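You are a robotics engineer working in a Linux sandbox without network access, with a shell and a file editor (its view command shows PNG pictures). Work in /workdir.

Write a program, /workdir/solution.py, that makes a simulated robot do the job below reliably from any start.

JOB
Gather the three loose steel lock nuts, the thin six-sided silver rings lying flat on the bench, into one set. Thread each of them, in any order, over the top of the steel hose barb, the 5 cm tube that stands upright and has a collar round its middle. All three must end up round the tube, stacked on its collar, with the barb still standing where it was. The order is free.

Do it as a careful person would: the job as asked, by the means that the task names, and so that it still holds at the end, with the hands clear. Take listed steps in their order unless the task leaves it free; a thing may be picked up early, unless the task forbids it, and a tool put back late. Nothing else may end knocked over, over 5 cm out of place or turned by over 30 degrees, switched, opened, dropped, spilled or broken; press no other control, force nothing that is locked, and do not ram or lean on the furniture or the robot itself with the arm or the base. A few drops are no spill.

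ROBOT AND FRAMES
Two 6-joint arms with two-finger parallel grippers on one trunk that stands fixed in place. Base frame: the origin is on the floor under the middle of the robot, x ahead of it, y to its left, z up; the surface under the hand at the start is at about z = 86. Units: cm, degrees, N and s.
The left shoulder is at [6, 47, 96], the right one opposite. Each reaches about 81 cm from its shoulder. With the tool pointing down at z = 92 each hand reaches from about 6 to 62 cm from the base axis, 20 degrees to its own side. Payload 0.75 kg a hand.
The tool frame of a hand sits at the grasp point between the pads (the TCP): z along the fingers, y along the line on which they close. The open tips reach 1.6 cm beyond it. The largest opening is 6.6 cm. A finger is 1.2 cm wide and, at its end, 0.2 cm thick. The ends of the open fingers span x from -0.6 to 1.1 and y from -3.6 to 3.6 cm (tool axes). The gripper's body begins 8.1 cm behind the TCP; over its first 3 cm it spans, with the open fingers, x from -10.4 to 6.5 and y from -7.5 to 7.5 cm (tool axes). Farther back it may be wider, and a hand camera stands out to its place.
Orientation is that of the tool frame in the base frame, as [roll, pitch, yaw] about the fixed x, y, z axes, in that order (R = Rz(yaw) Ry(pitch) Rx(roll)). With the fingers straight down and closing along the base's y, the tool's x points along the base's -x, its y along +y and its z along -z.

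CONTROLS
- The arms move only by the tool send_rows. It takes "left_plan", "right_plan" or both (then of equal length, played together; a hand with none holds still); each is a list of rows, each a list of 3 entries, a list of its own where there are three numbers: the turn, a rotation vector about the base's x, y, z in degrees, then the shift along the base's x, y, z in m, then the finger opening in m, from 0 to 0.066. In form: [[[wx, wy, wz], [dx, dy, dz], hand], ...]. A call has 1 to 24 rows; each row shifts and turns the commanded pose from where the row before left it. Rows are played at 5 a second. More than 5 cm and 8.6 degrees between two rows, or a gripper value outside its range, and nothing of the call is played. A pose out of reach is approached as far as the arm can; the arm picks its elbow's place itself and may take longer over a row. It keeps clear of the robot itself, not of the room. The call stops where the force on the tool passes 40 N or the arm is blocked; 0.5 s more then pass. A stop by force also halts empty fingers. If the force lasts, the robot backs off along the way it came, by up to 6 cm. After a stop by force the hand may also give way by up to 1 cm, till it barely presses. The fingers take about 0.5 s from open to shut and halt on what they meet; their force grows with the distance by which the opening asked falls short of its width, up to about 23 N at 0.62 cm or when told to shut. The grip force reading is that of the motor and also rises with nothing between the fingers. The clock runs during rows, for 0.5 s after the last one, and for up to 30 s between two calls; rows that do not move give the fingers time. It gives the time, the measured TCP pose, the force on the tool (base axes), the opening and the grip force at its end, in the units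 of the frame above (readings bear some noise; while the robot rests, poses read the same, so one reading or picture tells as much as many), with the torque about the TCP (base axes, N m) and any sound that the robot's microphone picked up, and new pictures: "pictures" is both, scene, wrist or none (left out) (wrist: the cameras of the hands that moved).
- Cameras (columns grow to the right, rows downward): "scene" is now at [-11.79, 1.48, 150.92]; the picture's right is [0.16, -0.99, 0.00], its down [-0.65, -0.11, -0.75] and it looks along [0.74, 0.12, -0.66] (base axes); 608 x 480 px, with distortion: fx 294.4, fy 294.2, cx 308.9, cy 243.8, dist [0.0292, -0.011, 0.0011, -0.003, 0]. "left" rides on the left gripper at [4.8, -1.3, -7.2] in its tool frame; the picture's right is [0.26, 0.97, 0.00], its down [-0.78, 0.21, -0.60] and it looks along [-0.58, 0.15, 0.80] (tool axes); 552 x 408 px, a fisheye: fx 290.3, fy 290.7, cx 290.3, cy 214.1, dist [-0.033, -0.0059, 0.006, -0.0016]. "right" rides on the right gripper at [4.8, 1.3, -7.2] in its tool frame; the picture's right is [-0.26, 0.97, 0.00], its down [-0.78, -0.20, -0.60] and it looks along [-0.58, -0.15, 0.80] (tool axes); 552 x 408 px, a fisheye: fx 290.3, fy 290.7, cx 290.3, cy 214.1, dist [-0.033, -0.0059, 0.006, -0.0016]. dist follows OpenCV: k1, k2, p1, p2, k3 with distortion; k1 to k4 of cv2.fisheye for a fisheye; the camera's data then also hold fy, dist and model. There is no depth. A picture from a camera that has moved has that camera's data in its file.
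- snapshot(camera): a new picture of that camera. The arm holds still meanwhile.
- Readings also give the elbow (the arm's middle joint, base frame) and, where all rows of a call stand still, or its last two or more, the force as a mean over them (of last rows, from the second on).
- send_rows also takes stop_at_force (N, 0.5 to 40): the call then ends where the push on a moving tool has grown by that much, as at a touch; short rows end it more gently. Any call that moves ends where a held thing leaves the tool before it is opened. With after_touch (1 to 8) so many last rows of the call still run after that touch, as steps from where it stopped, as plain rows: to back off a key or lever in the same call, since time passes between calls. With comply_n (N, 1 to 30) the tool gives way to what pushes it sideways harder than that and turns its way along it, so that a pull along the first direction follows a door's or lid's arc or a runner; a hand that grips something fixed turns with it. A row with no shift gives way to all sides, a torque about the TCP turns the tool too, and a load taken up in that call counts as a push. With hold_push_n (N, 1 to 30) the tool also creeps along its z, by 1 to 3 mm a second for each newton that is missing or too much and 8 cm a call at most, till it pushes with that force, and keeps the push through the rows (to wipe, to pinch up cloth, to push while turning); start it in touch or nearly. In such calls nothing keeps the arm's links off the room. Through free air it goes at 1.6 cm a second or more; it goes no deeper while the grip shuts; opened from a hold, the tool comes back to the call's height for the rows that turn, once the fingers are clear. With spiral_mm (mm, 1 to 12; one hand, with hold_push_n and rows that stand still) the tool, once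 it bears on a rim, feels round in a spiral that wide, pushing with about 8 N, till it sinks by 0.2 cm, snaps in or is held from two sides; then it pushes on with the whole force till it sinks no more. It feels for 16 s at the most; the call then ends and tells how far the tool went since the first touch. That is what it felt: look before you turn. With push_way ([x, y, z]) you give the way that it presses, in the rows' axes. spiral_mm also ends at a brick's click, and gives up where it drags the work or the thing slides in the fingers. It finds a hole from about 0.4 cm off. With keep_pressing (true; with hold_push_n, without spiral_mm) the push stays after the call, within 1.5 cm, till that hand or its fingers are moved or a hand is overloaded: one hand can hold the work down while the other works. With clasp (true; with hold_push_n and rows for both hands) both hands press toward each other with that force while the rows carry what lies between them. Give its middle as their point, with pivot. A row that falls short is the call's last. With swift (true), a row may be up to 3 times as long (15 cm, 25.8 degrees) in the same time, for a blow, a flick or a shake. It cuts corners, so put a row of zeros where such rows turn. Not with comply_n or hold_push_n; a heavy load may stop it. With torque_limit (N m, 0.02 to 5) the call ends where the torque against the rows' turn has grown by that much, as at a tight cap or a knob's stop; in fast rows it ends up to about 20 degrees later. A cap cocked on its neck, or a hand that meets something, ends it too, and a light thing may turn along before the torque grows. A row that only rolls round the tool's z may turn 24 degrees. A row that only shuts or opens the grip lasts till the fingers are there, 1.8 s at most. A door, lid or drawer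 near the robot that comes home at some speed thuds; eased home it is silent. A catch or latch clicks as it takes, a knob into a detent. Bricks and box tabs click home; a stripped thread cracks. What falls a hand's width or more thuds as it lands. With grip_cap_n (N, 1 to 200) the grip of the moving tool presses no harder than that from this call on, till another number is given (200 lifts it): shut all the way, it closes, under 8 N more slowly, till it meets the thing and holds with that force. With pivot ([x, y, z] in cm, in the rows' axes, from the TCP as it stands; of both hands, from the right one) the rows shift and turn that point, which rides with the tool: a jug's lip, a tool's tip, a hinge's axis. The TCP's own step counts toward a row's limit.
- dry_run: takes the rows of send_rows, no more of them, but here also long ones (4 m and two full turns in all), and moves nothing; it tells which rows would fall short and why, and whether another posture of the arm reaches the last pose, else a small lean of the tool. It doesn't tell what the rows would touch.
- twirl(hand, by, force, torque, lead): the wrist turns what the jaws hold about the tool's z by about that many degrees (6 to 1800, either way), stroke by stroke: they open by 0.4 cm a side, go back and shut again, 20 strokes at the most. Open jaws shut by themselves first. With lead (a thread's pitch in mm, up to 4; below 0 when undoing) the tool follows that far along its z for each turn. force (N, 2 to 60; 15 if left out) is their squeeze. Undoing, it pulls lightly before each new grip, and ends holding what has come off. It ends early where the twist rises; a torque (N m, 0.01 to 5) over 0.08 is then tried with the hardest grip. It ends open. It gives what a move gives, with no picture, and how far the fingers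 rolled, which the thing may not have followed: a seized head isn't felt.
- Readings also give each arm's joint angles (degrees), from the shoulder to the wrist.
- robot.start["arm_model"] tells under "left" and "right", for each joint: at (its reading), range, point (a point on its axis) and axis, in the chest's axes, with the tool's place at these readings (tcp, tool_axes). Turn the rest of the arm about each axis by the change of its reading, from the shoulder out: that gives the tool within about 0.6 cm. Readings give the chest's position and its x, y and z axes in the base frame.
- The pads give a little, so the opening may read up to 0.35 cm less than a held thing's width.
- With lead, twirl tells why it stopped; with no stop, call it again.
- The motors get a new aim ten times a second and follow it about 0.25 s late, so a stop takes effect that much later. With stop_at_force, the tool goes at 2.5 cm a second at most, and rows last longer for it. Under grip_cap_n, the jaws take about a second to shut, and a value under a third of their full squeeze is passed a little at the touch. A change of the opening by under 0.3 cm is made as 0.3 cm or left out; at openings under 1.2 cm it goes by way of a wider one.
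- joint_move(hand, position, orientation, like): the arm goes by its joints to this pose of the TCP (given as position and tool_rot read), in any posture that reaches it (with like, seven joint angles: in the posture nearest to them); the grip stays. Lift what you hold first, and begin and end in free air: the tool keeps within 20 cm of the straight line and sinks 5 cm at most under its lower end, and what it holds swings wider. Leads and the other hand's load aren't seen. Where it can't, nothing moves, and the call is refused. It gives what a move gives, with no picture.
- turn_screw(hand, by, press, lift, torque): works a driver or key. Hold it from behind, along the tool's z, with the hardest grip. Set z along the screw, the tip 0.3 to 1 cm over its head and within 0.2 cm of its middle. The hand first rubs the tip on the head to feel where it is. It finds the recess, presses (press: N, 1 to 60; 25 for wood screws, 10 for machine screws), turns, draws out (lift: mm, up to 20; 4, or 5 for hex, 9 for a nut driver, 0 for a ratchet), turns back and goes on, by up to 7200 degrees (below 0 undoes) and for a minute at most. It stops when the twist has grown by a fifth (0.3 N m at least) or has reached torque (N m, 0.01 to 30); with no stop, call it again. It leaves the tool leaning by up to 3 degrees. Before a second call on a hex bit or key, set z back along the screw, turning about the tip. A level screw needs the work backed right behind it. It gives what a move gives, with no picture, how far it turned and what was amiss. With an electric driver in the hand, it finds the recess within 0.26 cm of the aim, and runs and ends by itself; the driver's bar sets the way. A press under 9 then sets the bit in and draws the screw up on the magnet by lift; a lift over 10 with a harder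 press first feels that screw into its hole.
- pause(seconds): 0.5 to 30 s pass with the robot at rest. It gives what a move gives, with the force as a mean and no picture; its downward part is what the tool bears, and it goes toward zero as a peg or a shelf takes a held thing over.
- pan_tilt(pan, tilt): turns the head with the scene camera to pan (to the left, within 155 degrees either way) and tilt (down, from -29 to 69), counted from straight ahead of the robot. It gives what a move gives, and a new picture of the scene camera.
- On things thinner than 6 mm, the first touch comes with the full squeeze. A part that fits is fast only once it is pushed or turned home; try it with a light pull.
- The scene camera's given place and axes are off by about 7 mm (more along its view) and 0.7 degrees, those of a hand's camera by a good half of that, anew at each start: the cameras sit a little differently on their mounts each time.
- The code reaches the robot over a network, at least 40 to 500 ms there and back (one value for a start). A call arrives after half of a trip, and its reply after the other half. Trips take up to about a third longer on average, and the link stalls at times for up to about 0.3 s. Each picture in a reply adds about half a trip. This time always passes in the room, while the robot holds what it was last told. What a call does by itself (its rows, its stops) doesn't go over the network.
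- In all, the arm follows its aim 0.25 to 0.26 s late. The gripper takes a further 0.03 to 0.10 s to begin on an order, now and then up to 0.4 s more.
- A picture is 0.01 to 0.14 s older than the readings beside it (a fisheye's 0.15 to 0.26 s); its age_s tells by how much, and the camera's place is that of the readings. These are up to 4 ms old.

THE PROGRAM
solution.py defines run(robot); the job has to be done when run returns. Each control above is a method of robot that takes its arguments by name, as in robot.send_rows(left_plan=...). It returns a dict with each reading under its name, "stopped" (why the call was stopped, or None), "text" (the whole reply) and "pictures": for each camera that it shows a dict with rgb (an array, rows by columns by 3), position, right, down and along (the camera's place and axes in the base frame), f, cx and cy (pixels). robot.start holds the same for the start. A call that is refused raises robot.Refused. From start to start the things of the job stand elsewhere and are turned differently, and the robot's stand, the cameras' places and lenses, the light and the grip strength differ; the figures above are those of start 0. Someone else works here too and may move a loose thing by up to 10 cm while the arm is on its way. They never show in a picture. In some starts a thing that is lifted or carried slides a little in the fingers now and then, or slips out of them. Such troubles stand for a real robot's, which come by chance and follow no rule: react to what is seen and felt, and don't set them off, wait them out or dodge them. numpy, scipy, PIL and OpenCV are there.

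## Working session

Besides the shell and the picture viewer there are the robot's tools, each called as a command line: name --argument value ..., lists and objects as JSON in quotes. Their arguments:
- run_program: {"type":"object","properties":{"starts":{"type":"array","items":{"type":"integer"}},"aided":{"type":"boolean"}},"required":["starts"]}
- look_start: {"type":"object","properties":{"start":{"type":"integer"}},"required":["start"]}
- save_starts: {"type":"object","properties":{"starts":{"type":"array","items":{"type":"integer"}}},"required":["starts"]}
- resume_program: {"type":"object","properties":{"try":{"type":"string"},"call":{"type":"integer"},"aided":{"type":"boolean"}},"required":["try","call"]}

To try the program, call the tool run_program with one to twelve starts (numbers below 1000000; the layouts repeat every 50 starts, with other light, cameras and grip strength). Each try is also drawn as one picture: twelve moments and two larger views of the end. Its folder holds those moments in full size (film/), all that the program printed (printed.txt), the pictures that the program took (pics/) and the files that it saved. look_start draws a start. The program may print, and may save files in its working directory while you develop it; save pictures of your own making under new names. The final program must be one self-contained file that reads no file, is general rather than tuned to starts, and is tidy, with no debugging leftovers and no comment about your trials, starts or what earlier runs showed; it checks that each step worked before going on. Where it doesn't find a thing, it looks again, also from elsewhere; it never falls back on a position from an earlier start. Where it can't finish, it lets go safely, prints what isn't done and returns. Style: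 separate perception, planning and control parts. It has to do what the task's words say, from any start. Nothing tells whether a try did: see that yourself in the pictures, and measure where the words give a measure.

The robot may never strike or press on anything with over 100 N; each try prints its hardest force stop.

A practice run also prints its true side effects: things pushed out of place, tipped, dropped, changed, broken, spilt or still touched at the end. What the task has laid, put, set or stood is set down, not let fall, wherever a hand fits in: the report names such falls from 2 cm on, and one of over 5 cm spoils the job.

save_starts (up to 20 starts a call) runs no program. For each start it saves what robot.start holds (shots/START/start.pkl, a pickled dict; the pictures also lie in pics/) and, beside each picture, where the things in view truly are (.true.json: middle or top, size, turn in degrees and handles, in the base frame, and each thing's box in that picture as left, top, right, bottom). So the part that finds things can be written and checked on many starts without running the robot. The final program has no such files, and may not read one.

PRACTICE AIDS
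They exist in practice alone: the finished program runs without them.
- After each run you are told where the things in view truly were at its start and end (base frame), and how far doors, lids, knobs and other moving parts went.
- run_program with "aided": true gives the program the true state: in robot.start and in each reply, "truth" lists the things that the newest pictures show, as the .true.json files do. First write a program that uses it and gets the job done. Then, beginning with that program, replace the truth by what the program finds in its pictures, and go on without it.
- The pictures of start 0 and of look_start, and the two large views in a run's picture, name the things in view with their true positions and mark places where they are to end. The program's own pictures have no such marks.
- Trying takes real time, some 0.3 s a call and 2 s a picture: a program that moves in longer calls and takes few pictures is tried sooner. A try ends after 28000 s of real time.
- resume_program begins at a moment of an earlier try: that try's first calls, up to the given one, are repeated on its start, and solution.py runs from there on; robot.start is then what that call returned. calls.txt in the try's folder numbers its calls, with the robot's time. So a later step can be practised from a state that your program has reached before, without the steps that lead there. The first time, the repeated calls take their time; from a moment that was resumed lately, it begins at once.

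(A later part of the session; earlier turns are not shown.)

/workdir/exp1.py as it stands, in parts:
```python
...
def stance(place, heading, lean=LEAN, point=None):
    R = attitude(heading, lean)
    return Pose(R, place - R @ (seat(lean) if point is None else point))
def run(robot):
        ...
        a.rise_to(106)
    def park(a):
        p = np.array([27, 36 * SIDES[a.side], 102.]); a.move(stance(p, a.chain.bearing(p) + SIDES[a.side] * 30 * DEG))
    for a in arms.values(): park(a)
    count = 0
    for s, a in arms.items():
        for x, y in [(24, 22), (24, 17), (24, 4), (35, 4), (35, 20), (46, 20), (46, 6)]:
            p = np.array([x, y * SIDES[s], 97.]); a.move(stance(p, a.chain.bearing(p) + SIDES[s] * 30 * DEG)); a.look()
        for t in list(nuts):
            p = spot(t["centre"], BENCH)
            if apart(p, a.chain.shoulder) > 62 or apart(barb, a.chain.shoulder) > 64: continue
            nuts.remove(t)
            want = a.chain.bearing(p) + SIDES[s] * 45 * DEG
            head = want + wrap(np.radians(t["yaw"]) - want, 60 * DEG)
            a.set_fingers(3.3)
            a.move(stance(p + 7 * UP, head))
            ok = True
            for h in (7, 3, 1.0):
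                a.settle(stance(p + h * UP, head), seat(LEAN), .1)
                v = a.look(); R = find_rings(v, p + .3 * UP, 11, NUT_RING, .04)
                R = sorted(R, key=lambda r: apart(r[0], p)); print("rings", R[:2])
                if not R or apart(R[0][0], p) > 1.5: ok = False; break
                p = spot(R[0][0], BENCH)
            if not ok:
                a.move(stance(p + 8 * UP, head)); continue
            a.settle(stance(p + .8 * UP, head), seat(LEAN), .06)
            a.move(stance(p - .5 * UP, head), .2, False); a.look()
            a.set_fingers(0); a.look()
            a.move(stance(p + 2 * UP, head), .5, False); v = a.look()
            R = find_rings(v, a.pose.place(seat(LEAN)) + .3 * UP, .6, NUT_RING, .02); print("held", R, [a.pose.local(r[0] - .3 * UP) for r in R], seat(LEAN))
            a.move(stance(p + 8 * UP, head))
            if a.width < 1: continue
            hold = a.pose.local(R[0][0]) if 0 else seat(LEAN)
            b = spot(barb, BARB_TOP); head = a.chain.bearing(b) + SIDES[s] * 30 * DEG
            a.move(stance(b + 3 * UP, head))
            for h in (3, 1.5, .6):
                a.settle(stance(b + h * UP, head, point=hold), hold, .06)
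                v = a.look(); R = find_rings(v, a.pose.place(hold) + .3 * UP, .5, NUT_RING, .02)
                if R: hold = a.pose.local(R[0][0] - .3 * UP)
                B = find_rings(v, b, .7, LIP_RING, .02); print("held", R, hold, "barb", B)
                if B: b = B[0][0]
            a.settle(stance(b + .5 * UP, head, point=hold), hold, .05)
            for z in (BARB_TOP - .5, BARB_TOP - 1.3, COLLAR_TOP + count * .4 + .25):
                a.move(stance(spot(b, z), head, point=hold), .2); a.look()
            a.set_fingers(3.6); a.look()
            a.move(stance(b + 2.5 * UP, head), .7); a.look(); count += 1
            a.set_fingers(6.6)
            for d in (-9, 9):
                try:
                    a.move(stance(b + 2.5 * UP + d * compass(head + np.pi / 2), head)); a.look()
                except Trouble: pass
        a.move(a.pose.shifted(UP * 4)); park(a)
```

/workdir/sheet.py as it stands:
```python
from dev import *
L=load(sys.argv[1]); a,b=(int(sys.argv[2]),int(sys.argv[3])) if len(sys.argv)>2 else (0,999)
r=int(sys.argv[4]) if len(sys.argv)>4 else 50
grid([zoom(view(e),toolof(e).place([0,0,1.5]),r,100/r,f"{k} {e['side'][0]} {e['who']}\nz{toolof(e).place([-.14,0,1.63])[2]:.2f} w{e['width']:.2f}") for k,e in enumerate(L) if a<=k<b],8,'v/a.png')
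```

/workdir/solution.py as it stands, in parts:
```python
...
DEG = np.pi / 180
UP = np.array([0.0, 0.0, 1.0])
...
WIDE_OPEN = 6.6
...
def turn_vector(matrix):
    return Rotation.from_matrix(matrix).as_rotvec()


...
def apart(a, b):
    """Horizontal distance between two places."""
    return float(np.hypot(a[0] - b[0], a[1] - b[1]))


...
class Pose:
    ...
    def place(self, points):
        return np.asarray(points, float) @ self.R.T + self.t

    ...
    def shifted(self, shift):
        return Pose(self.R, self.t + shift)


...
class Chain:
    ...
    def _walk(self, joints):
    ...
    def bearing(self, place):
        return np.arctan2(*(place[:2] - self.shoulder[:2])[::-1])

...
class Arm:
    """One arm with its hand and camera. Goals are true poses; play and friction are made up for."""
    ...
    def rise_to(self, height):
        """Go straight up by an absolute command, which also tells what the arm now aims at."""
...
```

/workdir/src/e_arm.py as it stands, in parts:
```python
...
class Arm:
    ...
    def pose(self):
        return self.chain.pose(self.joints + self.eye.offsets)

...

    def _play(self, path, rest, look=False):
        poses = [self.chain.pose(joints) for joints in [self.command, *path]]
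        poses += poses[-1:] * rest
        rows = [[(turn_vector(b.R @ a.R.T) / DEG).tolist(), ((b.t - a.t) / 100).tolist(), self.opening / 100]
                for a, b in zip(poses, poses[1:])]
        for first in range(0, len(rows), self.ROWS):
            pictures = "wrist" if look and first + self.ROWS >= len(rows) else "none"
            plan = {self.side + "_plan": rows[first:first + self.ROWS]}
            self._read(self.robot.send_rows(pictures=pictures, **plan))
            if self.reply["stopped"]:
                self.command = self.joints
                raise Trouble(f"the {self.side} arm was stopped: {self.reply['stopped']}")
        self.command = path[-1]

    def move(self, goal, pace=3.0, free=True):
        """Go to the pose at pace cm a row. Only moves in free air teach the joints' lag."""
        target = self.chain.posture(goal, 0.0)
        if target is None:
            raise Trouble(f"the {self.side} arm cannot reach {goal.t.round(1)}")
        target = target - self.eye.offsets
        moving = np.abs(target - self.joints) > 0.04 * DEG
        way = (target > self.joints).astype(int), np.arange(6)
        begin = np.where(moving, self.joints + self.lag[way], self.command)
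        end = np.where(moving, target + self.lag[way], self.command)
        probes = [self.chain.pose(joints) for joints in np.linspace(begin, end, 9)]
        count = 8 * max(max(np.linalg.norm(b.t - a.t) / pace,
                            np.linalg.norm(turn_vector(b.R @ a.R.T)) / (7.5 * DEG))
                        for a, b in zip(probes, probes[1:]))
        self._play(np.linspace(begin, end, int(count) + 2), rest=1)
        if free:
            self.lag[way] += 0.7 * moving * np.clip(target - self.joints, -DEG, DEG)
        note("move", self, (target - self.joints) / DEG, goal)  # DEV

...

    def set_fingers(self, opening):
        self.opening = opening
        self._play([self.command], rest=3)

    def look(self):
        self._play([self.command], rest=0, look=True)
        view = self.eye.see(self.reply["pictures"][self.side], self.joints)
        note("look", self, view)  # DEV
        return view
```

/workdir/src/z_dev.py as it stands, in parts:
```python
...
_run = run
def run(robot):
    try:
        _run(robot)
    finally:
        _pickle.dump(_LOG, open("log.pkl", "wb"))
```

```bash
cd /workdir; grep -v LOOK runs/008_start6/printed.txt | grep -v "^ *[0-9.]* r \(run\|settle\)" | cut -c1-170| head -120; python sheet.py 8
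```

```text
== 0.2 1 8
down [28.37 -6.95 86.02] w 3.35 1.0 [-0.3, 0.8, 13.0] [ 0.14  0.17  0.28 -0.57 -0.45  0.44] None
relax [28.36 -6.96 86.04] w 3.3 0.3 [-3.3, -7.9, -2.4] [-0.06 -0.88 -0.33 -0.16 -0.2   0.04] None
close [28.36 -6.95 86.05] w 3.01 0.0 [-0.6, 1.8, -0.2] [-0.08 -0.9  -0.28 -0.13 -0.27 -0.09] None
close [28.36 -6.95 86.06] w 2.71 0.0 [-2.7, -7.0, -1.9] [-0.08 -0.89 -0.28 -0.14 -0.29 -0.07] None
close [28.35 -6.89 86.11] w 2.41 0.1 [-1.7, -3.4, -1.4] [-0.06 -0.82 -0.31 -0.2  -0.09  0.01] None
close [28.36 -6.89 86.12] w 2.11 0.0 [-2.5, -2.1, -1.3] [-0.04 -0.81 -0.3  -0.22 -0.1   0.05] None
close [28.37 -6.88 86.13] w 1.81 0.0 [-1.3, -3.5, -1.6] [-0.05 -0.82 -0.27 -0.23 -0.13  0.06] None
close [28.38 -6.88 86.14] w 1.77 5.6 [-1.2, -2.1, 0.0] [-0.03 -0.81 -0.25 -0.25 -0.14  0.09] None
close [28.38 -6.88 86.14] w 1.74 16.5 [0.6, -1.2, -0.3] [-0.03 -0.81 -0.25 -0.25 -0.14  0.09] None
close [28.38 -6.87 86.14] w 1.72 23.5 [0.1, -1.4, 0.4] [-0.04 -0.83 -0.23 -0.26 -0.15  0.09] None
shut [28.38 -6.87 86.14] w 1.72 24.0 [0.5, -1.1, -0.6] [-0.04 -0.83 -0.23 -0.26 -0.15  0.09] None
held [(array([28.38, -7.06, 87.93]), 0.15568624436855316)] [array([-0.17,  0.09,  1.62])] [-0.01  0.    1.7 ]
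put [28.33 -7.   86.08] w 1.72 24.3 [1.0, 1.6, 6.0] [-0.05 -0.23  0.42 -0.2  -0.84  0.14] None
== 0.2 0 8
down [28.36 -7.04 86.02] w 3.27 0.1 [0.2, 2.3, 12.7] [-0.32  0.06  0.26  0.34 -0.61 -0.4 ] None
close [28.28 -6.93 86.02] w 2.98 0.2 [-2.6, -2.1, 10.0] [-0.4   0.06  0.22  0.34 -0.35 -0.39] None
close [28.28 -6.9  86.02] w 2.82 3.3 [-1.6, 2.6, 12.7] [-0.44  0.05  0.2   0.53 -0.28 -0.59] None
close [28.32 -6.96 86.03] w 2.56 3.2 [-3.0, -0.8, 11.4] [-0.22  0.13  0.17 -0.08 -0.18  0.3 ] None
close [28.41 -7.08 86.03] w 2.24 1.7 [-2.1, -0.9, 12.8] [-0.12  0.13  0.2  -0.04 -0.45 -0.17] None
close [28.44 -7.1  86.03] w 1.96 2.6 [-1.2, 1.5, 12.7] [-0.12  0.14  0.15  0.18 -0.43 -0.09] None
close [28.42 -7.05 86.03] w 1.78 5.4 [-1.4, -1.5, 10.9] [-0.16  0.15  0.11  0.3  -0.27 -0.23] None
close [28.44 -7.04 86.04] w 1.76 14.4 [-3.1, -3.4, 9.9] [-0.07  0.14  0.17 -0.03 -0.26  0.31] None
close [28.45 -7.04 86.04] w 1.74 24.7 [-1.5, -0.4, 11.1] [-0.08  0.15  0.12  0.16 -0.18  0.13] None
shut [28.45 -7.03 86.03] w 1.73 24.0 [-1.8, -0.6, 10.0] [-0.07  0.14  0.11  0.12 -0.12  0.26] None
held [(array([28.26, -7.1 , 88.17]), 0.14132508635520935)] [array([-0.17,  0.07,  1.62])] [-0.01  0.    1.7 ]
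put [28.25 -7.06 86.04] w 1.73 23.6 [-0.5, 2.3, 5.6] [-0.31 -0.14 -0.    0.18 -0.16 -0.21] None
== 0.5 1 8
down [28.29 -7.1  86.03] w 3.38 1.0 [-3.8, 0.0, 19.2] [-0.39  0.41  0.15  0.73 -0.66 -0.88] None
relax [28.28 -7.1  86.05] w 3.4 1.6 [0.0, 1.5, 3.1] [-0.02 -1.19 -0.33  0.01 -0.09 -0.26] None
close [28.28 -7.02 86.06] w 2.99 0.1 [0.3, 2.4, -0.4] [ 0.04 -1.18 -0.37 -0.1   0.24  0.24] None
close [28.29 -7.08 86.06] w 2.69 0.0 [0.7, 2.5, -0.4] [ 0.04 -1.17 -0.34 -0.15  0.04  0.2 ] None
close [28.28 -7.08 86.06] w 2.39 0.0 [1.1, 2.4, 0.5] [ 0.06 -1.15 -0.37 -0.19  0.11  0.16] None
close [28.29 -7.08 86.06] w 2.09 0.0 [0.3, 2.0, 0.7] [ 0.04 -1.17 -0.35 -0.15  0.05  0.02] None
close [28.28 -7.08 86.06] w 1.8 0.3 [0.8, 3.2, -0.1] [ 0.06 -1.15 -0.38 -0.19  0.12 -0.02] None
close [28.29 -7.08 86.07] w 1.78 6.3 [1.0, 3.7, 0.0] [ 0.05 -1.15 -0.35 -0.16  0.06 -0.15] None
close [28.27 -7.07 86.07] w 1.76 14.5 [-0.1, 2.1, 1.0] [ 0.04 -1.15 -0.34 -0.2   0.06  0.33] None
close [28.27 -7.06 86.07] w 1.73 23.8 [-0.1, 0.7, 0.7] [ 0.08 -1.13 -0.37 -0.3   0.18  0.44] None
shut [28.28 -7.05 86.08] w 1.73 24.1 [0.1, 1.6, 1.3] [ 0.06 -1.11 -0.43 -0.11  0.24  0.27] None
held [(array([28.18, -7.18, 88.31]), 0.15452800691127777)] [array([-0.15,  0.08,  1.63])] [-0.01  0.    1.7 ]
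put [28.08 -7.05 86.15] w 1.73 24.2 [-0.8, 1.6, 5.9] [ 0.2  -0.1   0.15 -0.65 -0.13  1.02] None
== 0.5 0 8
down [27.94 -7.07 86.06] w 3.21 0.0 [-2.4, -3.5, 17.0] [-0.02  0.35  0.52 -0.24 -1.02  0.58] None
close [27.91 -7.01 86.06] w 3.07 4.0 [-3.7, -2.6, 14.6] [-0.14  0.42  0.23  0.46 -0.54 -0.24] None
close [27.91 -7.02 86.06] w 3.05 6.8 [-3.2, -1.1, 16.2] [-0.13  0.43  0.21  0.46 -0.53 -0.24] None
close [27.99 -7.11 86.04] w 2.65 4.6 [-3.9, -3.3, 17.6] [ 0.04  0.46  0.18  0.28 -0.55 -0.03] None
close [28.   -7.13 86.04] w 2.41 6.6 [-3.3, -4.7, 14.8] [ 0.06  0.48  0.14  0.27 -0.53 -0.01] None
close [28.01 -7.14 86.05] w 2.16 5.9 [-3.0, -5.1, 14.2] [ 0.06  0.49  0.16  0.3  -0.59 -0.12] None
close [28.04 -7.15 86.04] w 1.79 5.4 [-3.6, -3.9, 14.9] [ 0.11  0.47  0.15  0.29 -0.56 -0.07] None
close [28.03 -7.05 86.05] w 1.76 14.6 [-2.1, -4.5, 13.6] [ 0.13  0.45  0.18  0.23 -0.31  0.45] None
close [28.05 -6.99 86.04] w 1.73 24.1 [-1.4, -1.4, 13.8] [ 0.17  0.42  0.16  0.22 -0.02  0.48] None
shut [28.05 -6.99 86.04] w 1.73 23.8 [-1.1, -2.9, 14.7] [ 0.17  0.42  0.16  0.22 -0.02  0.48] None
held [(array([27.91, -7.05, 88.36]), 0.15183506906032562)] [array([-0.06,  0.05,  1.68])] [-0.01  0.    1.7 ]
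put [27.98 -7.14 86.09] w 1.73 23.8 [0.4, 2.3, 7.7] [-0.14 -0.28  0.27 -0.35 -0.25  0.18] None
== 0.2 1 1
down [27.89 -7.1  86.06] w 3.26 0.2 [-0.1, 1.7, 13.5] [ 0.1  -0.07  0.44 -0.42 -0.52  0.61] None
relax [27.88 -7.1  86.08] w 3.28 0.1 [-1.4, -0.3, -0.2] [-0.   -1.37 -0.2  -0.2  -0.    0.28] None
close [27.88 -7.11 86.1 ] w 1.74 17.7 [-0.4, 1.4, 0.5] [-0.02 -1.37 -0.17 -0.16 -0.07  0.15] None
shut [27.89 -7.1  86.11] w 1.74 17.7 [-1.1, 0.7, 0.9] [-0.01 -1.38 -0.13 -0.18 -0.09  0.18] None
held [(array([28.17, -7.21, 88.37]), 0.169301837682724)] [array([-0.  ,  0.04,  1.71])] [-0.01  0.    1.7 ]
put [27.89 -7.22 86.09] w 1.74 17.9 [0.9, 1.5, 7.9] [ 0.19 -0.25  0.1  -0.22 -0.09  0.39] None
== 0.2 0 1
down [27.91 -7.11 86.09] w 3.31 0.1 [-0.6, -0.4, 12.3] [ 0.18  0.    0.15 -0.68 -0.36  0.98] None
close [27.94 -7.03 86.08] w 1.75 17.2 [-1.6, 0.3, 10.3] [ 0.24 -0.01  0.07 -0.56  0.07  0.83] None
shut [27.94 -7.02 86.08] w 1.75 17.8 [-0.3, -0.3, 7.9] [ 0.19 -0.02  0.05 -0.32  0.07  0.66] None
held [(array([27.89, -7.28, 88.3 ]), 0.15103156864643097)] [array([-0.1 ,  0.08,  1.66])] [-0.01  0.    1.7 ]
put [27.88 -7.13 86.12] w 1.75 18.2 [-1.7, -1.3, 7.3] [ 0.15 -0.35  0.14 -0.55 -0.26  0.47] None
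== -0.15 0 1
down [27.85 -7.22 86.19] w 3.35 0.1 [1.7, 1.9, 6.6] [ 0.27 -0.19  0.19 -0.44 -0.28  0.75] None
close [27.82 -7.21 86.13] w 1.74 16.0 [1.9, 3.6, 8.2] [ 0.25 -0.21  0.1  -0.41 -0.14  0.59] None
shut [27.83 -7.21 86.13] w 1.74 16.5 [0.9, 2.5, 8.9] [ 0.26 -0.21  0.11 -0.41 -0.14  0.61] None
held [(array([27.98, -7.11, 88.41]), 0.12786130607128143)] [array([-0.04,  0.07,  1.69])] [-0.01  0.    1.7 ]
put [27.8  -7.18 86.15] w 1.74 16.2 [-0.2, -1.0, 4.8] [ 0.19 -0.11  0.03 -0.2  -0.01  0.39] None
```

View /workdir/v/a.png

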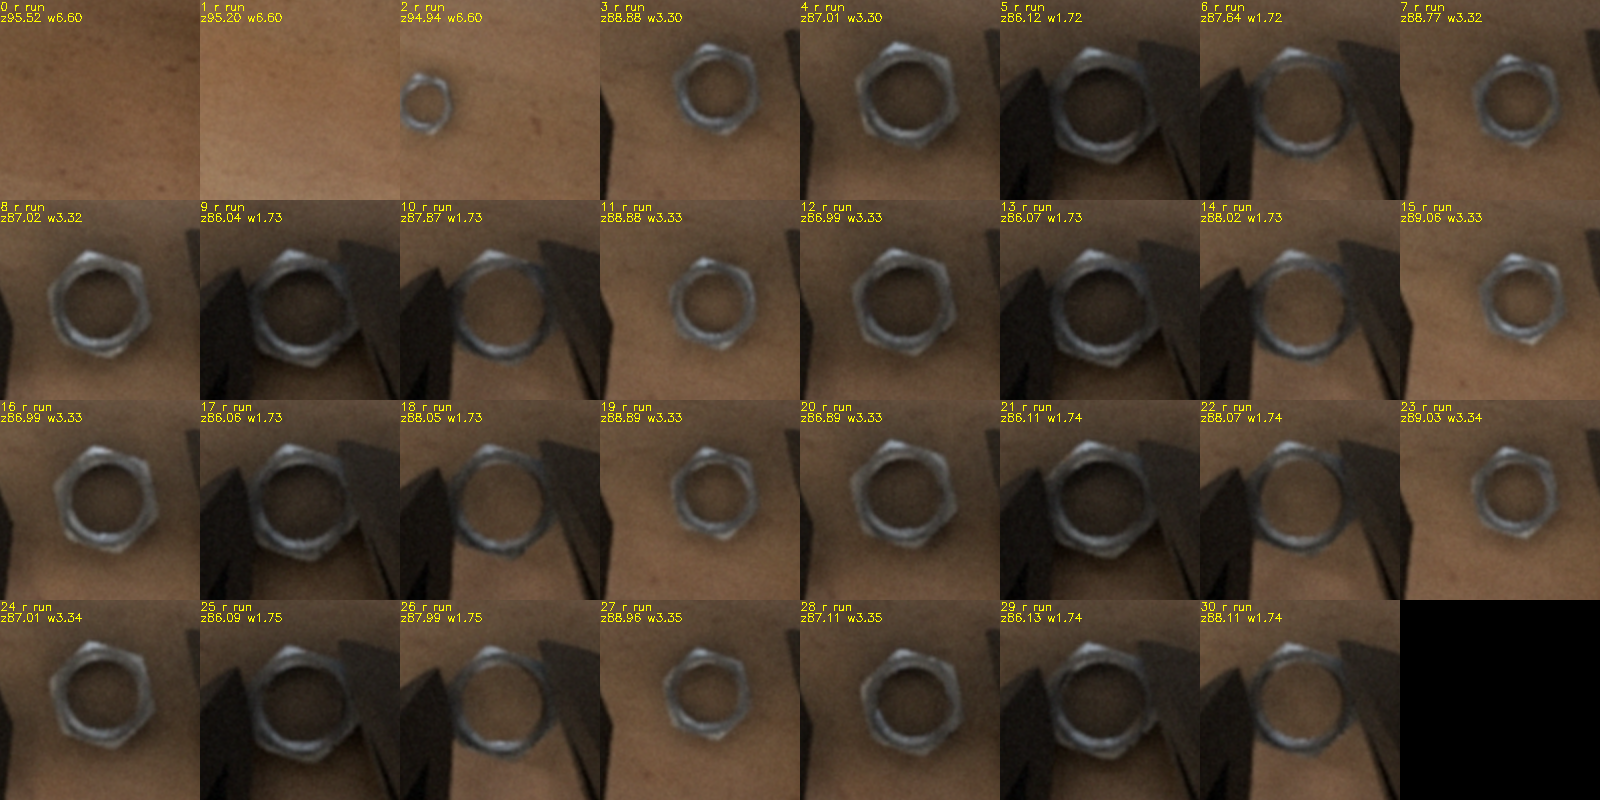

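```bash
cd /workdir; python - <<'E'
s=open('src/e_arm.py').read()
s=s.replace('''    def _play(self, path, rest, look=False):
        poses = [self.chain.pose(joints) for joints in [self.command, *path]]
        poses += poses[-1:] * rest
        rows = [[(turn_vector(b.R @ a.R.T) / DEG).tolist(), ((b.t - a.t) / 100).tolist(), self.opening / 100]
                for a, b in zip(poses, poses[1:])]
''','''    def _play(self, path, openings=None, look=False):
        """Send one row for each of these joint commands."""
        poses = [self.chain.pose(joints) for joints in [self.command, *path]]
        openings = [self.opening] * len(path) if openings is None else openings
        rows = [[(turn_vector(b.R @ a.R.T) / DEG).tolist(), ((b.t - a.t) / 100).tolist(), float(opening / 100)]
                for a, b, opening in zip(poses, poses[1:], openings)]
''')
s=s.replace("self._play(np.linspace(begin, end, int(count) + 2), rest=1)","self._play([*np.linspace(begin, end, int(count) + 2), end])")
s=s.replace('''    def set_fingers(self, opening):
        self.opening = opening
        self._play([self.command], rest=3)
''','''    def ease(self):
        """Aim at where the arm is, so that it no longer presses on what it touches."""
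        self._play([self.joints + self.lag.mean(0)] * 2)

    def set_fingers(self, opening, pace=WIDE_OPEN):
        steps = np.linspace(self.width, opening, int(abs(opening - self.width) / pace) + 2)[1:]
        self.opening = opening
        self._play([self.command] * (len(steps) + 1), [*steps, opening])
''')
s=s.replace("self._play([self.command], rest=0, look=True)","self._play([self.command], look=True)")
open('src/e_arm.py','w').write(s)
s=open('exp1.py').read()
s=s.replace('''a.move(stance(p - .5 * UP, head), .2, False); a.look()
            a.set_fingers(0); a.look()''','''a.move(stance(p - .2 * UP, head), .2, False); a.ease()
            a.set_fingers(0.9, .45); print("grip", a.width, a.reply[s + "_finger_force"]); a.set_fingers(0, .45); print("grip", a.width, a.reply[s + "_finger_force"])''')
s=s.replace("a.set_fingers(3.6)","a.set_fingers(3.6, .45)")
s=s.replace('''        for t in list(nuts):
''','''        todo = list(nuts)
        for t in todo:
''').replace('''a.move(stance(p + 8 * UP, head)); continue''','''a.move(stance(p + 12 * UP, head)); a.set_fingers(6.6); a.look()
                new = [n for n in a.reply["truth"] if n["name"] == "steel lock nut" and n["centre"][2] < 87 and all(apart(n["centre"], m["centre"]) > 1 for m in todo + nuts)]
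                todo += new; nuts += new; continue''').replace("> 62 or","> 65 or")
open('exp1.py','w').write(s)
E
cat src/[a-y]_*.py exp1.py src/z_dev.py > solution.py
```

```text
(no output)
```

run_program --starts '[6]' --aided true

```text
start 6: the program ran to its end; ended at 286 s after 188 calls; force stops 0; side effects: lock nut tipped; lock nut tipped; lock nut tipped; picture: runs/009_start6/film.png
truly, at the start (base frame, cm): steel lock nut middle [32.1, -2.2, 86.2], turned -119.0 degrees; steel hose barb middle [34.3, 6.4, 88.6], turned -27.0 degrees; steel lock nut middle [28.0, -6.4, 86.2], turned -150.0 degrees; steel lock nut middle [23.1, 10.2, 86.2], turned 82.0 degrees; parts scale tare button middle [48.9, 31.0, 87.9], slid to -0.0 (shut 0.0, open 0.2); bronze bush middle [53.3, 1.0, 86.5], turned -90.0 degrees; brass fork contact middle [57.5, 6.8, 86.6], turned -166.0 degrees; blue plastic cradle middle [54.4, -1.6, 86.4], turned -113.0 degrees; nickel pipe union middle [58.8, 4.6, 86.7], turned 173.0 degrees; white plastic roller middle [57.4, 0.3, 86.5], turned -68.0 degrees; threaded brass nipple middle [57.1, -2.7, 86.9], turned 178.0 degrees; threaded nickel sleeve middle [60.3, 0.2, 86.7], turned -174.0 degrees; knurled brass screw middle [63.5, 5.8, 86.5], turned -168.0 degrees; brass nozzle middle [60.6, -3.4, 86.7], turned -171.0 degrees; brass nozzle middle [54.8, -24.1, 87.1], turned 164.0 degrees; green tray for passed parts middle [52.5, -27.5, 87.1], turned -90.0 degrees
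truly, at the end (base frame, cm): steel lock nut middle [37.6, 7.0, 86.2], turned -90.0 degrees; steel hose barb middle [34.2, 6.3, 88.6], turned -28.0 degrees; steel lock nut middle [35.8, 8.0, 86.2], turned 73.0 degrees; steel lock nut middle [35.1, 9.8, 86.2], turned -180.0 degrees; parts scale tare button middle [48.9, 31.0, 87.9], slid to -0.0 (shut 0.0, open 0.2); green tray for passed parts middle [52.5, -27.5, 87.1], turned -90.0 degrees; brass nozzle middle [54.7, -29.9, 87.1], turned 90.0 degrees; brass nozzle middle [54.8, -27.4, 87.1], turned -42.0 degrees; sponge middle [40.0, 63.0, 87.6]; brass nozzle middle [54.8, -24.1, 87.1], turned 164.0 degrees; parts scale middle [57.5, 36.5, 86.9], turned -90.0 degrees; ink pad middle [50.0, -59.0, 86.7], turned -90.0 degrees; pen middle [59.2, -42.5, 86.5], turned -86.0 degrees; threaded brass nipple middle [52.6, 57.1, 87.3], turned 46.0 degrees; steel tray for unwashed parts middle [54.5, 56.5, 86.9], turned -90.0 degrees; brass nozzle middle [57.1, 53.1, 87.1], turned -116.0 degrees
truly, parts that move: parts scale tare button slides from 0 (shut) to 2 (open) mm: -0 at the start, -0 to -0 on the way, -0 at the end; lid of the ink pad turns from 0 (shut) to 180 (open) degrees: 180 at the start, 180 to 180 on the way, 180 at the end
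14] w 6.58 [12.3, 20.0, 0.3]
 254.5 r LOOK 46 run off [-0.    0.01  0.06 -2.39  0.48  0.98] ((88, 68), 0.33) [-0.01 -0.01  0.   -0.01  0.02 -0.01] w 6.58 []
 256.2 r run        tip [39.66 -1.82 97.77] miss [-0.14 -0.05  0.09] q [-0.01  0.28 -0.25 -0.28 -0.01  0.27] w 6.58 [-0.3, 1.8, -9.0]
 259.8 r park       tip [ 26.75 -36.1  102.51] miss [-0.23 -0.1   0.45] q [ 0.24  1.58 -0.18 -0.54  0.11  0.37] w 6.58 [8.2, 9.0, 5.1]
 262.1 l run        tip [24.01 22.01 97.28] miss [ 0.03 -0.    0.22] q [-0.14  0.38 -0.04  0.36  0.04 -0.58] w 6.60 [-2.9, 9.3, -1.6]
 262.9 l LOOK 47 run off [0. 0. 0. 0. 0. 0.] None  w 6.60 []
 264.6 l run        tip [23.88 17.02 97.12] miss [-0.1   0.01  0.06] q [ 0.07  0.25 -0.09 -0.44  0.08 -0.12] w 6.60 [-4.1, 9.8, -2.1]
 265.4 l LOOK 48 run off [-0.   -0.19 -0.44 -3.12 -0.22  3.58] ((108, 100), 0.25) [ 0.01 -0.    0.01  0.03  0.01  0.02] w 6.60 []
 267.6 l run        tip [24.01  4.06 96.87] miss [ 0.03  0.04 -0.19] q [-0.02 -0.36  0.22  0.08 -0.43 -0.18] w 6.60 [-2.8, 14.3, -3.7]
 268.4 l LOOK 49 run off [ 0.   -0.02 -0.25 -3.5  -0.3   4.3 ] ((57, 44), 0.36) [ 0.   -0.   -0.01  0.03 -0.    0.03] w 6.60 []
 270.5 l run        tip [34.98  3.95 96.93] miss [ 0.   -0.06 -0.14] q [ 0.07 -0.29  0.27 -0.32 -0.18  0.47] w 6.60 [-7.9, 13.9, -4.0]
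 271.3 l LOOK 50 run off [ 0.    0.17 -0.34 -3.87 -0.46  4.45] ((39, 29), 0.38) [-0.03  0.02  0.01 -0.01  0.    0.01] w 6.60 [('arb', 34.2, 6.3, 88.6, 0)]
 273.8 l run        tip [34.83 19.94 96.68] miss [-0.15 -0.07 -0.38] q [-0.11 -0.46 -0.04 -0.35 -0.07  0.47] w 6.60 [8.8, -11.7, 1.5]
 274.6 l LOOK 51 run off [ 0.    0.11 -0.19 -4.01 -0.56  4.53] ((48, 44), 0.22) [ 0.01  0.01  0.02 -0.04  0.01 -0.04] w 6.60 []
 276.8 l run        tip [45.93 20.01 97.09] miss [-0.04  0.01  0.03] q [-0.08  0.17 -0.25  0.21  0.19 -0.12] w 6.60 [-11.2, 9.2, -3.6]
 277.6 l LOOK 52 run off [ 0.    0.17 -0.21 -4.1  -0.58  4.61] ((73, 67), 0.25) [-0.04  0.03  0.   -0.01 -0.02  0.05] w 6.60 []
 279.9 l run        tip [45.83  6.02 96.93] miss [-0.14  0.01 -0.14] q [-0.14  0.12 -0.44  0.13  0.18 -0.42] w 6.60 [-11.3, 15.8, -5.4]
 280.7 l LOOK 53 run off [ 0.    0.18 -0.18 -4.19 -0.57  4.68] ((96, 88), 0.18) [ 0.   -0.02 -0.01  0.01  0.03  0.03] w 6.60 []
 282.4 l run        tip [ 45.81   5.87 100.57] miss [-0.06 -0.14 -0.33] q [-0.04 -0.49  0.32 -0.32 -0.22  0.29] w 6.60 [-1.9, 1.8, -8.0]
 285.9 l park       tip [ 26.89  36.03 102.53] miss [-0.09  0.03  0.47] q [ 0.01  1.19 -0.   -0.11  0.14 -0.12] w 6.60 [6.7, -8.8, 4.5]
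```

```bash
cd /workdir; sed -n '/LOOK 9 /,/LOOK 22 /p' runs/009_start6/printed.txt | cut -c1-230| head -90; python sheet.py 9 9 47
```

```text
  55.1 r LOOK 9 run off [-0.   -0.13  0.2  -2.44  0.34  0.93] ((118, 96), 0.44) [-0.   -0.    0.   -0.01 -0.02 -0.01] w 3.30 [('nut', 32.1, -2.2, 86.2, 0)]
rings [(array([32.59, -2.76, 86.3 ]), 0.2647615671157837)]
  57.0 r settle     tip [32.53 -2.87 86.75] miss [-0.04 -0.1  -0.11] q [-0.03 -0.07 -0.1   0.06 -0.14 -0.17] w 3.30 [-5.6, -13.6, 1.0]
  58.2 r settle     tip [32.62 -2.82 86.72] miss [ 0.05 -0.05 -0.03] q [ 0.06 -0.11  0.14 -0.02 -0.22 -0.06] w 3.30 [-6.4, -16.6, 1.9]
  59.4 r settle     tip [32.63 -2.62 86.86] miss [0.06 0.14 0.14] q [ 0.04  0.05  0.19 -0.05  0.14  0.12] w 3.30 [7.3, 19.3, -3.9]
  60.6 r settle     tip [32.55 -2.77 86.9 ] miss [-0.01 -0.01  0.04] q [-0.04  0.04 -0.    0.07 -0.08 -0.02] w 3.30 [4.5, 9.8, -7.7]
  62.8 r run        tip [32.6  -2.87 86.19] miss [ 0.04 -0.1   0.33] q [ 0.04  0.34  0.09 -0.06 -0.5   0.24] w 3.25 [-3.8, -5.6, 9.5]
grip 1.72 24.4
grip 1.72 24.1
  69.6 r run        tip [32.58 -2.76 87.99] miss [ 0.02  0.   -0.07] q [ 0.04 -0.16  0.17 -0.11 -0.12 -0.01] w 1.72 [1.2, 0.1, -8.6]
  70.4 r LOOK 10 run off [-0.   -0.12  0.2  -2.44  0.34  0.93] ((102, 85), 0.4) [ 0.01 -0.   -0.    0.01  0.01  0.  ] w 1.72 [('nut', 32.1, -2.1, 88.0, 0)]
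held [(array([32.63, -2.75, 88.28]), 0.09514319896697998)] [array([-0.  ,  0.01,  1.71])] [-0.01  0.    1.7 ]
  72.3 r run        tip [32.51 -2.68 94.03] miss [-0.05  0.09 -0.03] q [-0.09  0.01 -0.11  0.06  0.27 -0.3 ] w 1.72 [1.1, -0.3, -9.6]
  74.3 r run        tip [34.24  6.32 93.99] miss [-0.04 -0.07 -0.17] q [-0.16 -0.31  0.28  0.4  -0.56 -0.27] w 1.72 [-9.5, -21.0, -2.5]
  75.5 r settle     tip [34.27  6.47 94.01] miss [-0.01  0.09 -0.15] q [ 0.02 -0.35  0.41 -0.24 -0.19  0.48] w 1.72 [6.3, 21.9, 1.6]
  76.7 r settle     tip [34.45  6.37 93.89] miss [ 0.16 -0.02 -0.12] q [ 0.14 -0.13 -0.03  0.07  0.22 -0.04] w 1.72 [10.9, 26.9, 1.8]
  77.9 r settle     tip [34.29  6.4  93.73] miss [ 0.01  0.01 -0.16] q [ 0.01  0.07 -0.49  0.1   0.6  -0.14] w 1.72 [11.4, 27.1, 1.3]
  78.7 r LOOK 11 run off [-0.   -0.12  0.2  -2.44  0.35  0.91] ((34, 32), 0.34) [-0.01 -0.01 -0.    0.    0.01  0.02] w 1.72 [('nut', 33.7, 7.0, 93.7, 0), ('arb', 34.3, 6.4, 88.6, 0)]
held [(array([34.29,  6.34, 93.98]), 0.08424026519060135)] [-0.04  0.04  1.69] barb [(array([34.85,  5.94, 91.1 ]), 0.046424541622400284)]
  80.4 r settle     tip [34.97  6.11 92.71] miss [0.13 0.12 0.05] q [ 0.12  0.15 -0.35 -0.01  0.9   0.01] w 1.72 [1.5, 3.5, 6.0]
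  81.6 r settle     tip [34.86  5.82 92.56] miss [ 0.02 -0.17 -0.16] q [ 0.11  0.05 -0.3  -0.09 -0.02  0.09] w 1.72 [-10.1, -21.7, -3.3]
  82.8 r settle     tip [34.86  5.99 92.53] miss [ 0.02  0.   -0.03] q [ 0.03 -0.27  0.5  -0.15 -0.5   0.17] w 1.72 [-5.6, -15.5, -1.5]
  83.6 r LOOK 12 run off [-0.   -0.12  0.2  -2.44  0.35  0.91] ((146, 134), 0.24) [-0.01  0.    0.   -0.    0.01 -0.01] w 1.72 [('nut', 34.3, 6.6, 92.5, 0), ('arb', 34.3, 6.4, 88.6, 0)]
held [(array([34.85,  5.96, 92.76]), 0.022196147590875626)] [-0.06  0.04  1.68] barb [(array([34.97,  5.89, 91.1 ]), 0.29907411336898804)]
  85.0 r settle     tip [35.01  6.07 92.15] miss [0.03 0.13 0.39] q [ 0.07  0.09  0.56 -0.37 -0.3   0.56] w 1.72 [1.9, 3.6, 6.3]
  86.2 r settle     tip [34.99  6.   91.66] miss [ 0.02  0.05 -0.11] q [ 0.03 -0.12  0.   -0.07  0.2   0.1 ] w 1.72 [2.4, 5.1, 5.9]
  87.0 r LOOK 13 run off [-0.   -0.12  0.2  -2.44  0.36  0.91] ((155, 143), 0.27) [ 0.01 -0.   -0.01 -0.01  0.01  0.01] w 1.72 [('nut', 34.4, 6.6, 91.6, 0), ('arb', 34.3, 6.4, 88.6, 0)]
held [(array([33.82,  5.47, 91.85]), 0.0827183723449707)] [-1.16 -0.17  1.12] barb [(array([35.05,  5.85, 91.1 ]), 0.11576900631189346)]
  88.7 r settle     tip [36.03  6.29 91.59] miss [-0.18 -0.09 -0.07] q [-0.11  0.26 -0.57  0.01  0.15  0.12] w 1.72 [-11.2, -21.6, -3.1]
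  89.9 r settle     tip [36.2   6.33 91.53] miss [-0.01 -0.05 -0.06] q [ 0.04 -0.14  0.22 -0.16 -0.36 -0.56] w 1.72 [-8.0, -15.0, -1.2]
  91.9 r run        tip [36.45  6.23 90.6 ] miss [ 0.24 -0.15 -0.06] q [ 0.09 -0.08 -0.03  0.58 -0.06 -0.17] w 1.72 [-1.4, -2.3, 5.3]
  92.7 r LOOK 14 run off [-0.   -0.12  0.2  -2.44  0.36  0.91] ((130, 117), 0.28) [-0.    0.01 -0.   -0.   -0.01  0.01] w 1.72 [('nut', 35.9, 6.8, 90.5, 5), ('arb', 34.3, 6.4, 88.6, 0)]
  94.8 r run        tip [36.06  6.46 89.97] miss [-0.15  0.08  0.11] q [-0.18  0.1   0.01  0.05 -0.06  0.05] w 1.72 [1.8, 2.8, 4.2]
  95.6 r LOOK 15 run off [-0.   -0.12  0.2  -2.44  0.35  0.92] ((146, 123), 0.32) [-0.   -0.01  0.01  0.01 -0.   -0.02] w 1.72 [('nut', 35.5, 7.0, 89.9, 5), ('arb', 34.1, 6.4, 88.6, 5)]
  98.0 r run        tip [36.26  6.38 88.83] miss [ 0.04 -0.    0.06] q [-0.02  0.05 -0.03  0.21  0.04 -0.05] w 1.72 [1.4, 3.8, 5.9]
  98.8 r LOOK 16 run off [ 0.   -0.11  0.2  -2.44  0.37  0.91] ((145, 130), 0.27) [ 0.01  0.03 -0.01 -0.   -0.02  0.01] w 1.72 [('nut', 35.7, 7.0, 88.7, 5), ('arb', 34.2, 6.4, 88.6, 1)]
 102.3 r LOOK 17 run off [ 0.   -0.11  0.2  -2.44  0.37  0.91] ((143, 126), 0.28) [-0.    0.01  0.01  0.01 -0.01  0.  ] w 3.62 [('nut', 37.6, 7.0, 86.2, 180), ('arb', 34.3, 6.4, 88.6, 0)]
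 105.2 r run        tip [35.03  5.91 93.64] miss [ 0.    0.07 -0.03] q [ 0.08 -0.02 -0.02 -0.31  0.24  0.36] w 3.62 [0.5, 1.1, -8.3]
 106.0 r LOOK 18 run off [-0.   -0.08  0.2  -2.45  0.4   0.91] ((112, 110), 0.19) [ 0.   -0.01  0.01 -0.01  0.02 -0.03] w 3.62 [('nut', 37.6, 7.0, 86.2, 180), ('arb', 34.3, 6.4, 88.6, 0)]
 109.2 r run        tip [39.96 -1.73 94.02] miss [0.15 0.06 0.36] q [ 0.04  0.17  0.27  0.2  -0.   -0.16] w 6.60 [11.9, 19.9, 0.1]
 110.0 r LOOK 19 run off [-0.   -0.07  0.19 -2.41  0.4   0.92] ((83, 76), 0.21) [-0.01 -0.01 -0.   -0.    0.01  0.01] w 6.60 []
 112.7 r run        tip [30.14 13.46 93.6 ] miss [-0.11 -0.   -0.07] q [-0.04 -0.65  1.27 -0.22 -0.97  0.15] w 6.60 [-6.9, -31.6, -5.3]
 113.5 r LOOK 20 run off [-0.    0.    0.07 -2.44  0.46  1.  ] ((68, 53), 0.29) [ 0.02 -0.01  0.01  0.02  0.05  0.04] w 6.60 []
 117.9 r run        tip [27.9  -6.41 93.53] miss [-0.08  0.    0.46] q [-0.23  0.59 -0.02  0.33 -0.24 -0.21] w 3.30 [5.9, 16.3, -0.9]
 119.1 r settle     tip [28.06 -6.4  93.47] miss [0.08 0.01 0.41] q [ 0.2   0.66 -0.27 -0.12  0.53  0.26] w 3.30 [0.0, 3.6, 5.3]
 120.3 r settle     tip [27.91 -6.37 93.12] miss [-0.07  0.04  0.05] q [ 0.    0.22 -0.26 -0.15  0.45  0.16] w 3.30 [-1.8, -6.9, 0.7]
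 121.1 r LOOK 21 run off [ 0.   -0.    0.05 -2.44  0.47  1.  ] ((36, 26), 0.24) [ 0.   -0.   -0.01  0.   -0.02  0.  ] w 3.30 [('nut', 28.0, -6.4, 86.2, 0)]
rings [(array([28.4 , -6.91, 86.3 ]), 0.296326607465744)]
 123.5 r settle     tip [28.39 -7.   89.06] miss [ 0.01 -0.08 -0.01] q [ 0.1   0.08 -0.08 -0.19 -0.01  0.31] w 3.30 [-0.3, 2.5, 5.9]
 124.3 r LOOK 22 run off [ 0.   -0.01  0.05 -2.44  0.46  1.  ] ((84, 73), 0.41) [ 0.01 -0.01  0.    0.01  0.01  0.01] w 3.30 [('nut', 28.0, -6.4, 86.2, 0)]
```

View /workdir/v/a.png

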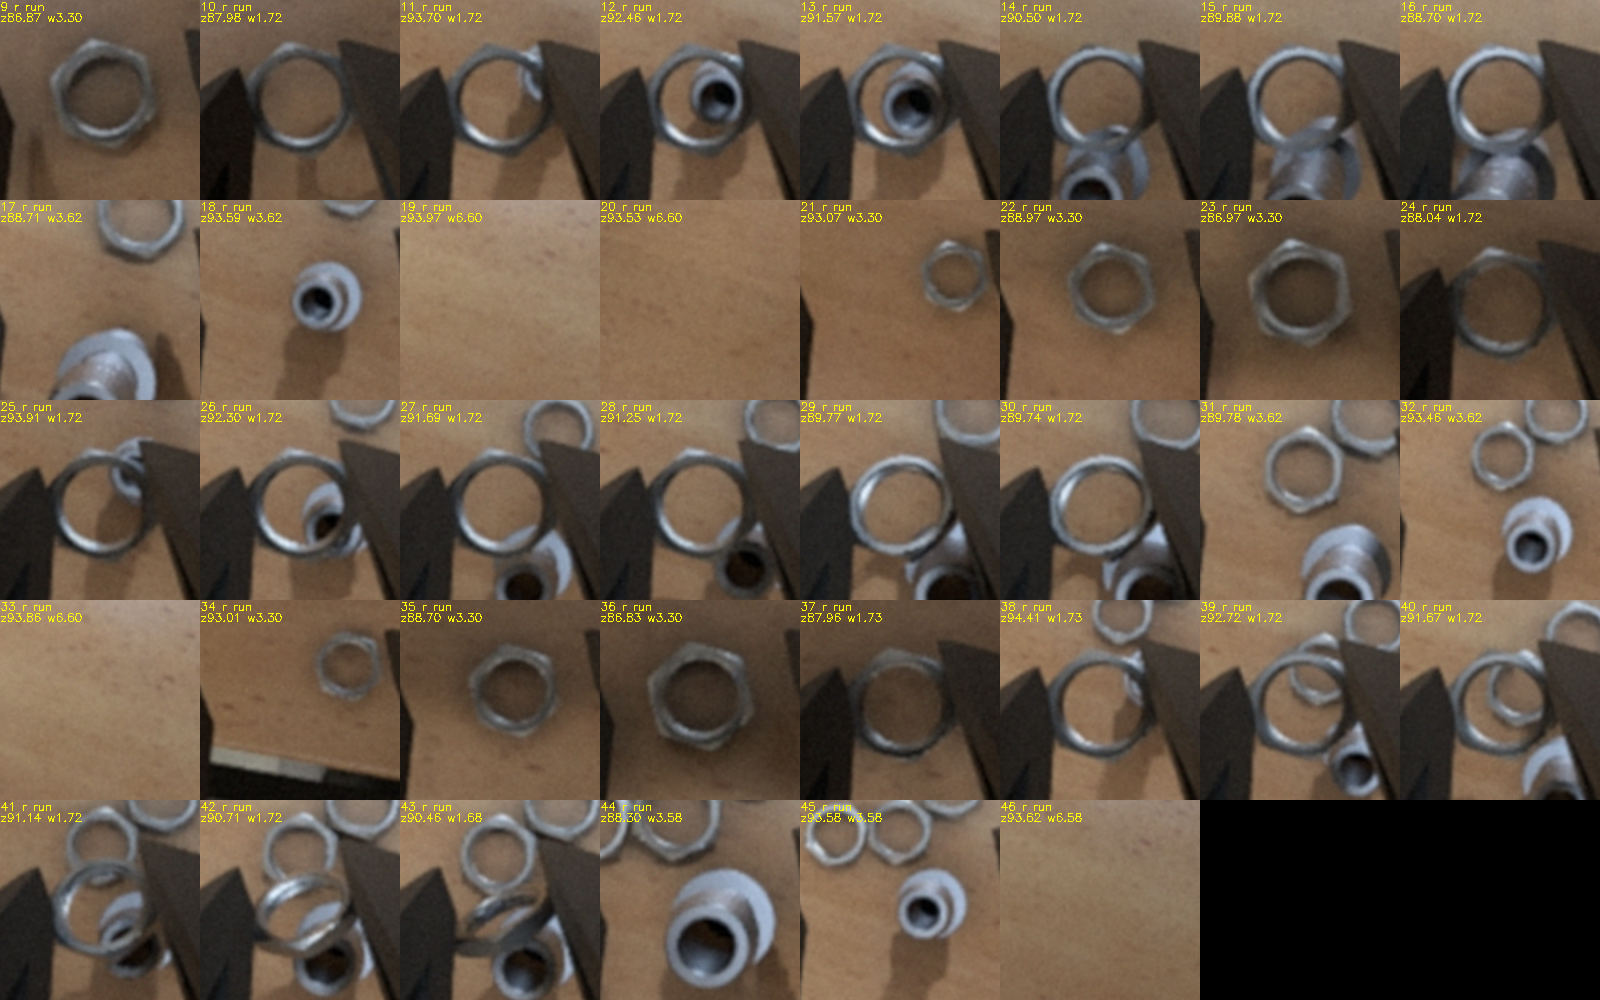

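```bash
cd /workdir; python - <<'E'
s=open('exp1.py').read()
head=s[:s.index('def run')]
open('exp3.py','w').write(head+'''
def run(robot):
    a = Arm(robot, "right"); s = "right"; b = Arm(robot, "left"); b.rise_to(106); a.rise_to(106)
    p = np.array([27, 36, 102.]); b.move(stance(p, b.chain.bearing(p) + 30 * DEG))
    p = np.array([38, 3, 95.]); G = stance(p, a.chain.bearing(p) - 30 * DEG); a.move(G.shifted(UP * 2)); a.move(G)
    q0 = a.joints.copy(); c0 = a.command.copy()
    def st(tag):
        _, ax, pt = a.chain._walk(a.joints); F = np.array(a.reply["right_ft_force"]); T = np.array(a.reply["right_wrist_torque"])
        tau = np.cross(ax, (a.pose.t - pt) / 100) @ F + ax @ T
        print(f"{a.reply['t']:6.1f}", tag, (a.joints - q0) / DEG, (a.command - a.joints) / DEG, tau, (a.pose.place([0, 0, 1.6]) - p) * 10)
    st("start"); a.ease(); st("ease")
    for k in range(5): a._play([a.command] * 3); st("wait")
    for j in (4, 3, 0):
        for d in [1] * 10 + [-1] * 18 + [1] * 8:
            c = a.command.copy(); c[j] += d * (.1 if j else .04) * DEG; a._play([c, c]); st(f"j{j}")
    for rep in range(3):
        for k in range(7):
            c = a.command.copy(); c[1] += .5 * DEG; a._play([*np.linspace(a.command, c, 4)[1:], c]); st("down")
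        c = a.command.copy(); c[1] -= 3.5 * DEG; a._play([*np.linspace(a.command, c, 4)[1:], c]); st("up")
''')
E
cat src/[a-y]_*.py exp3.py src/z_dev.py > solution.py
```

```text
(no output)
```

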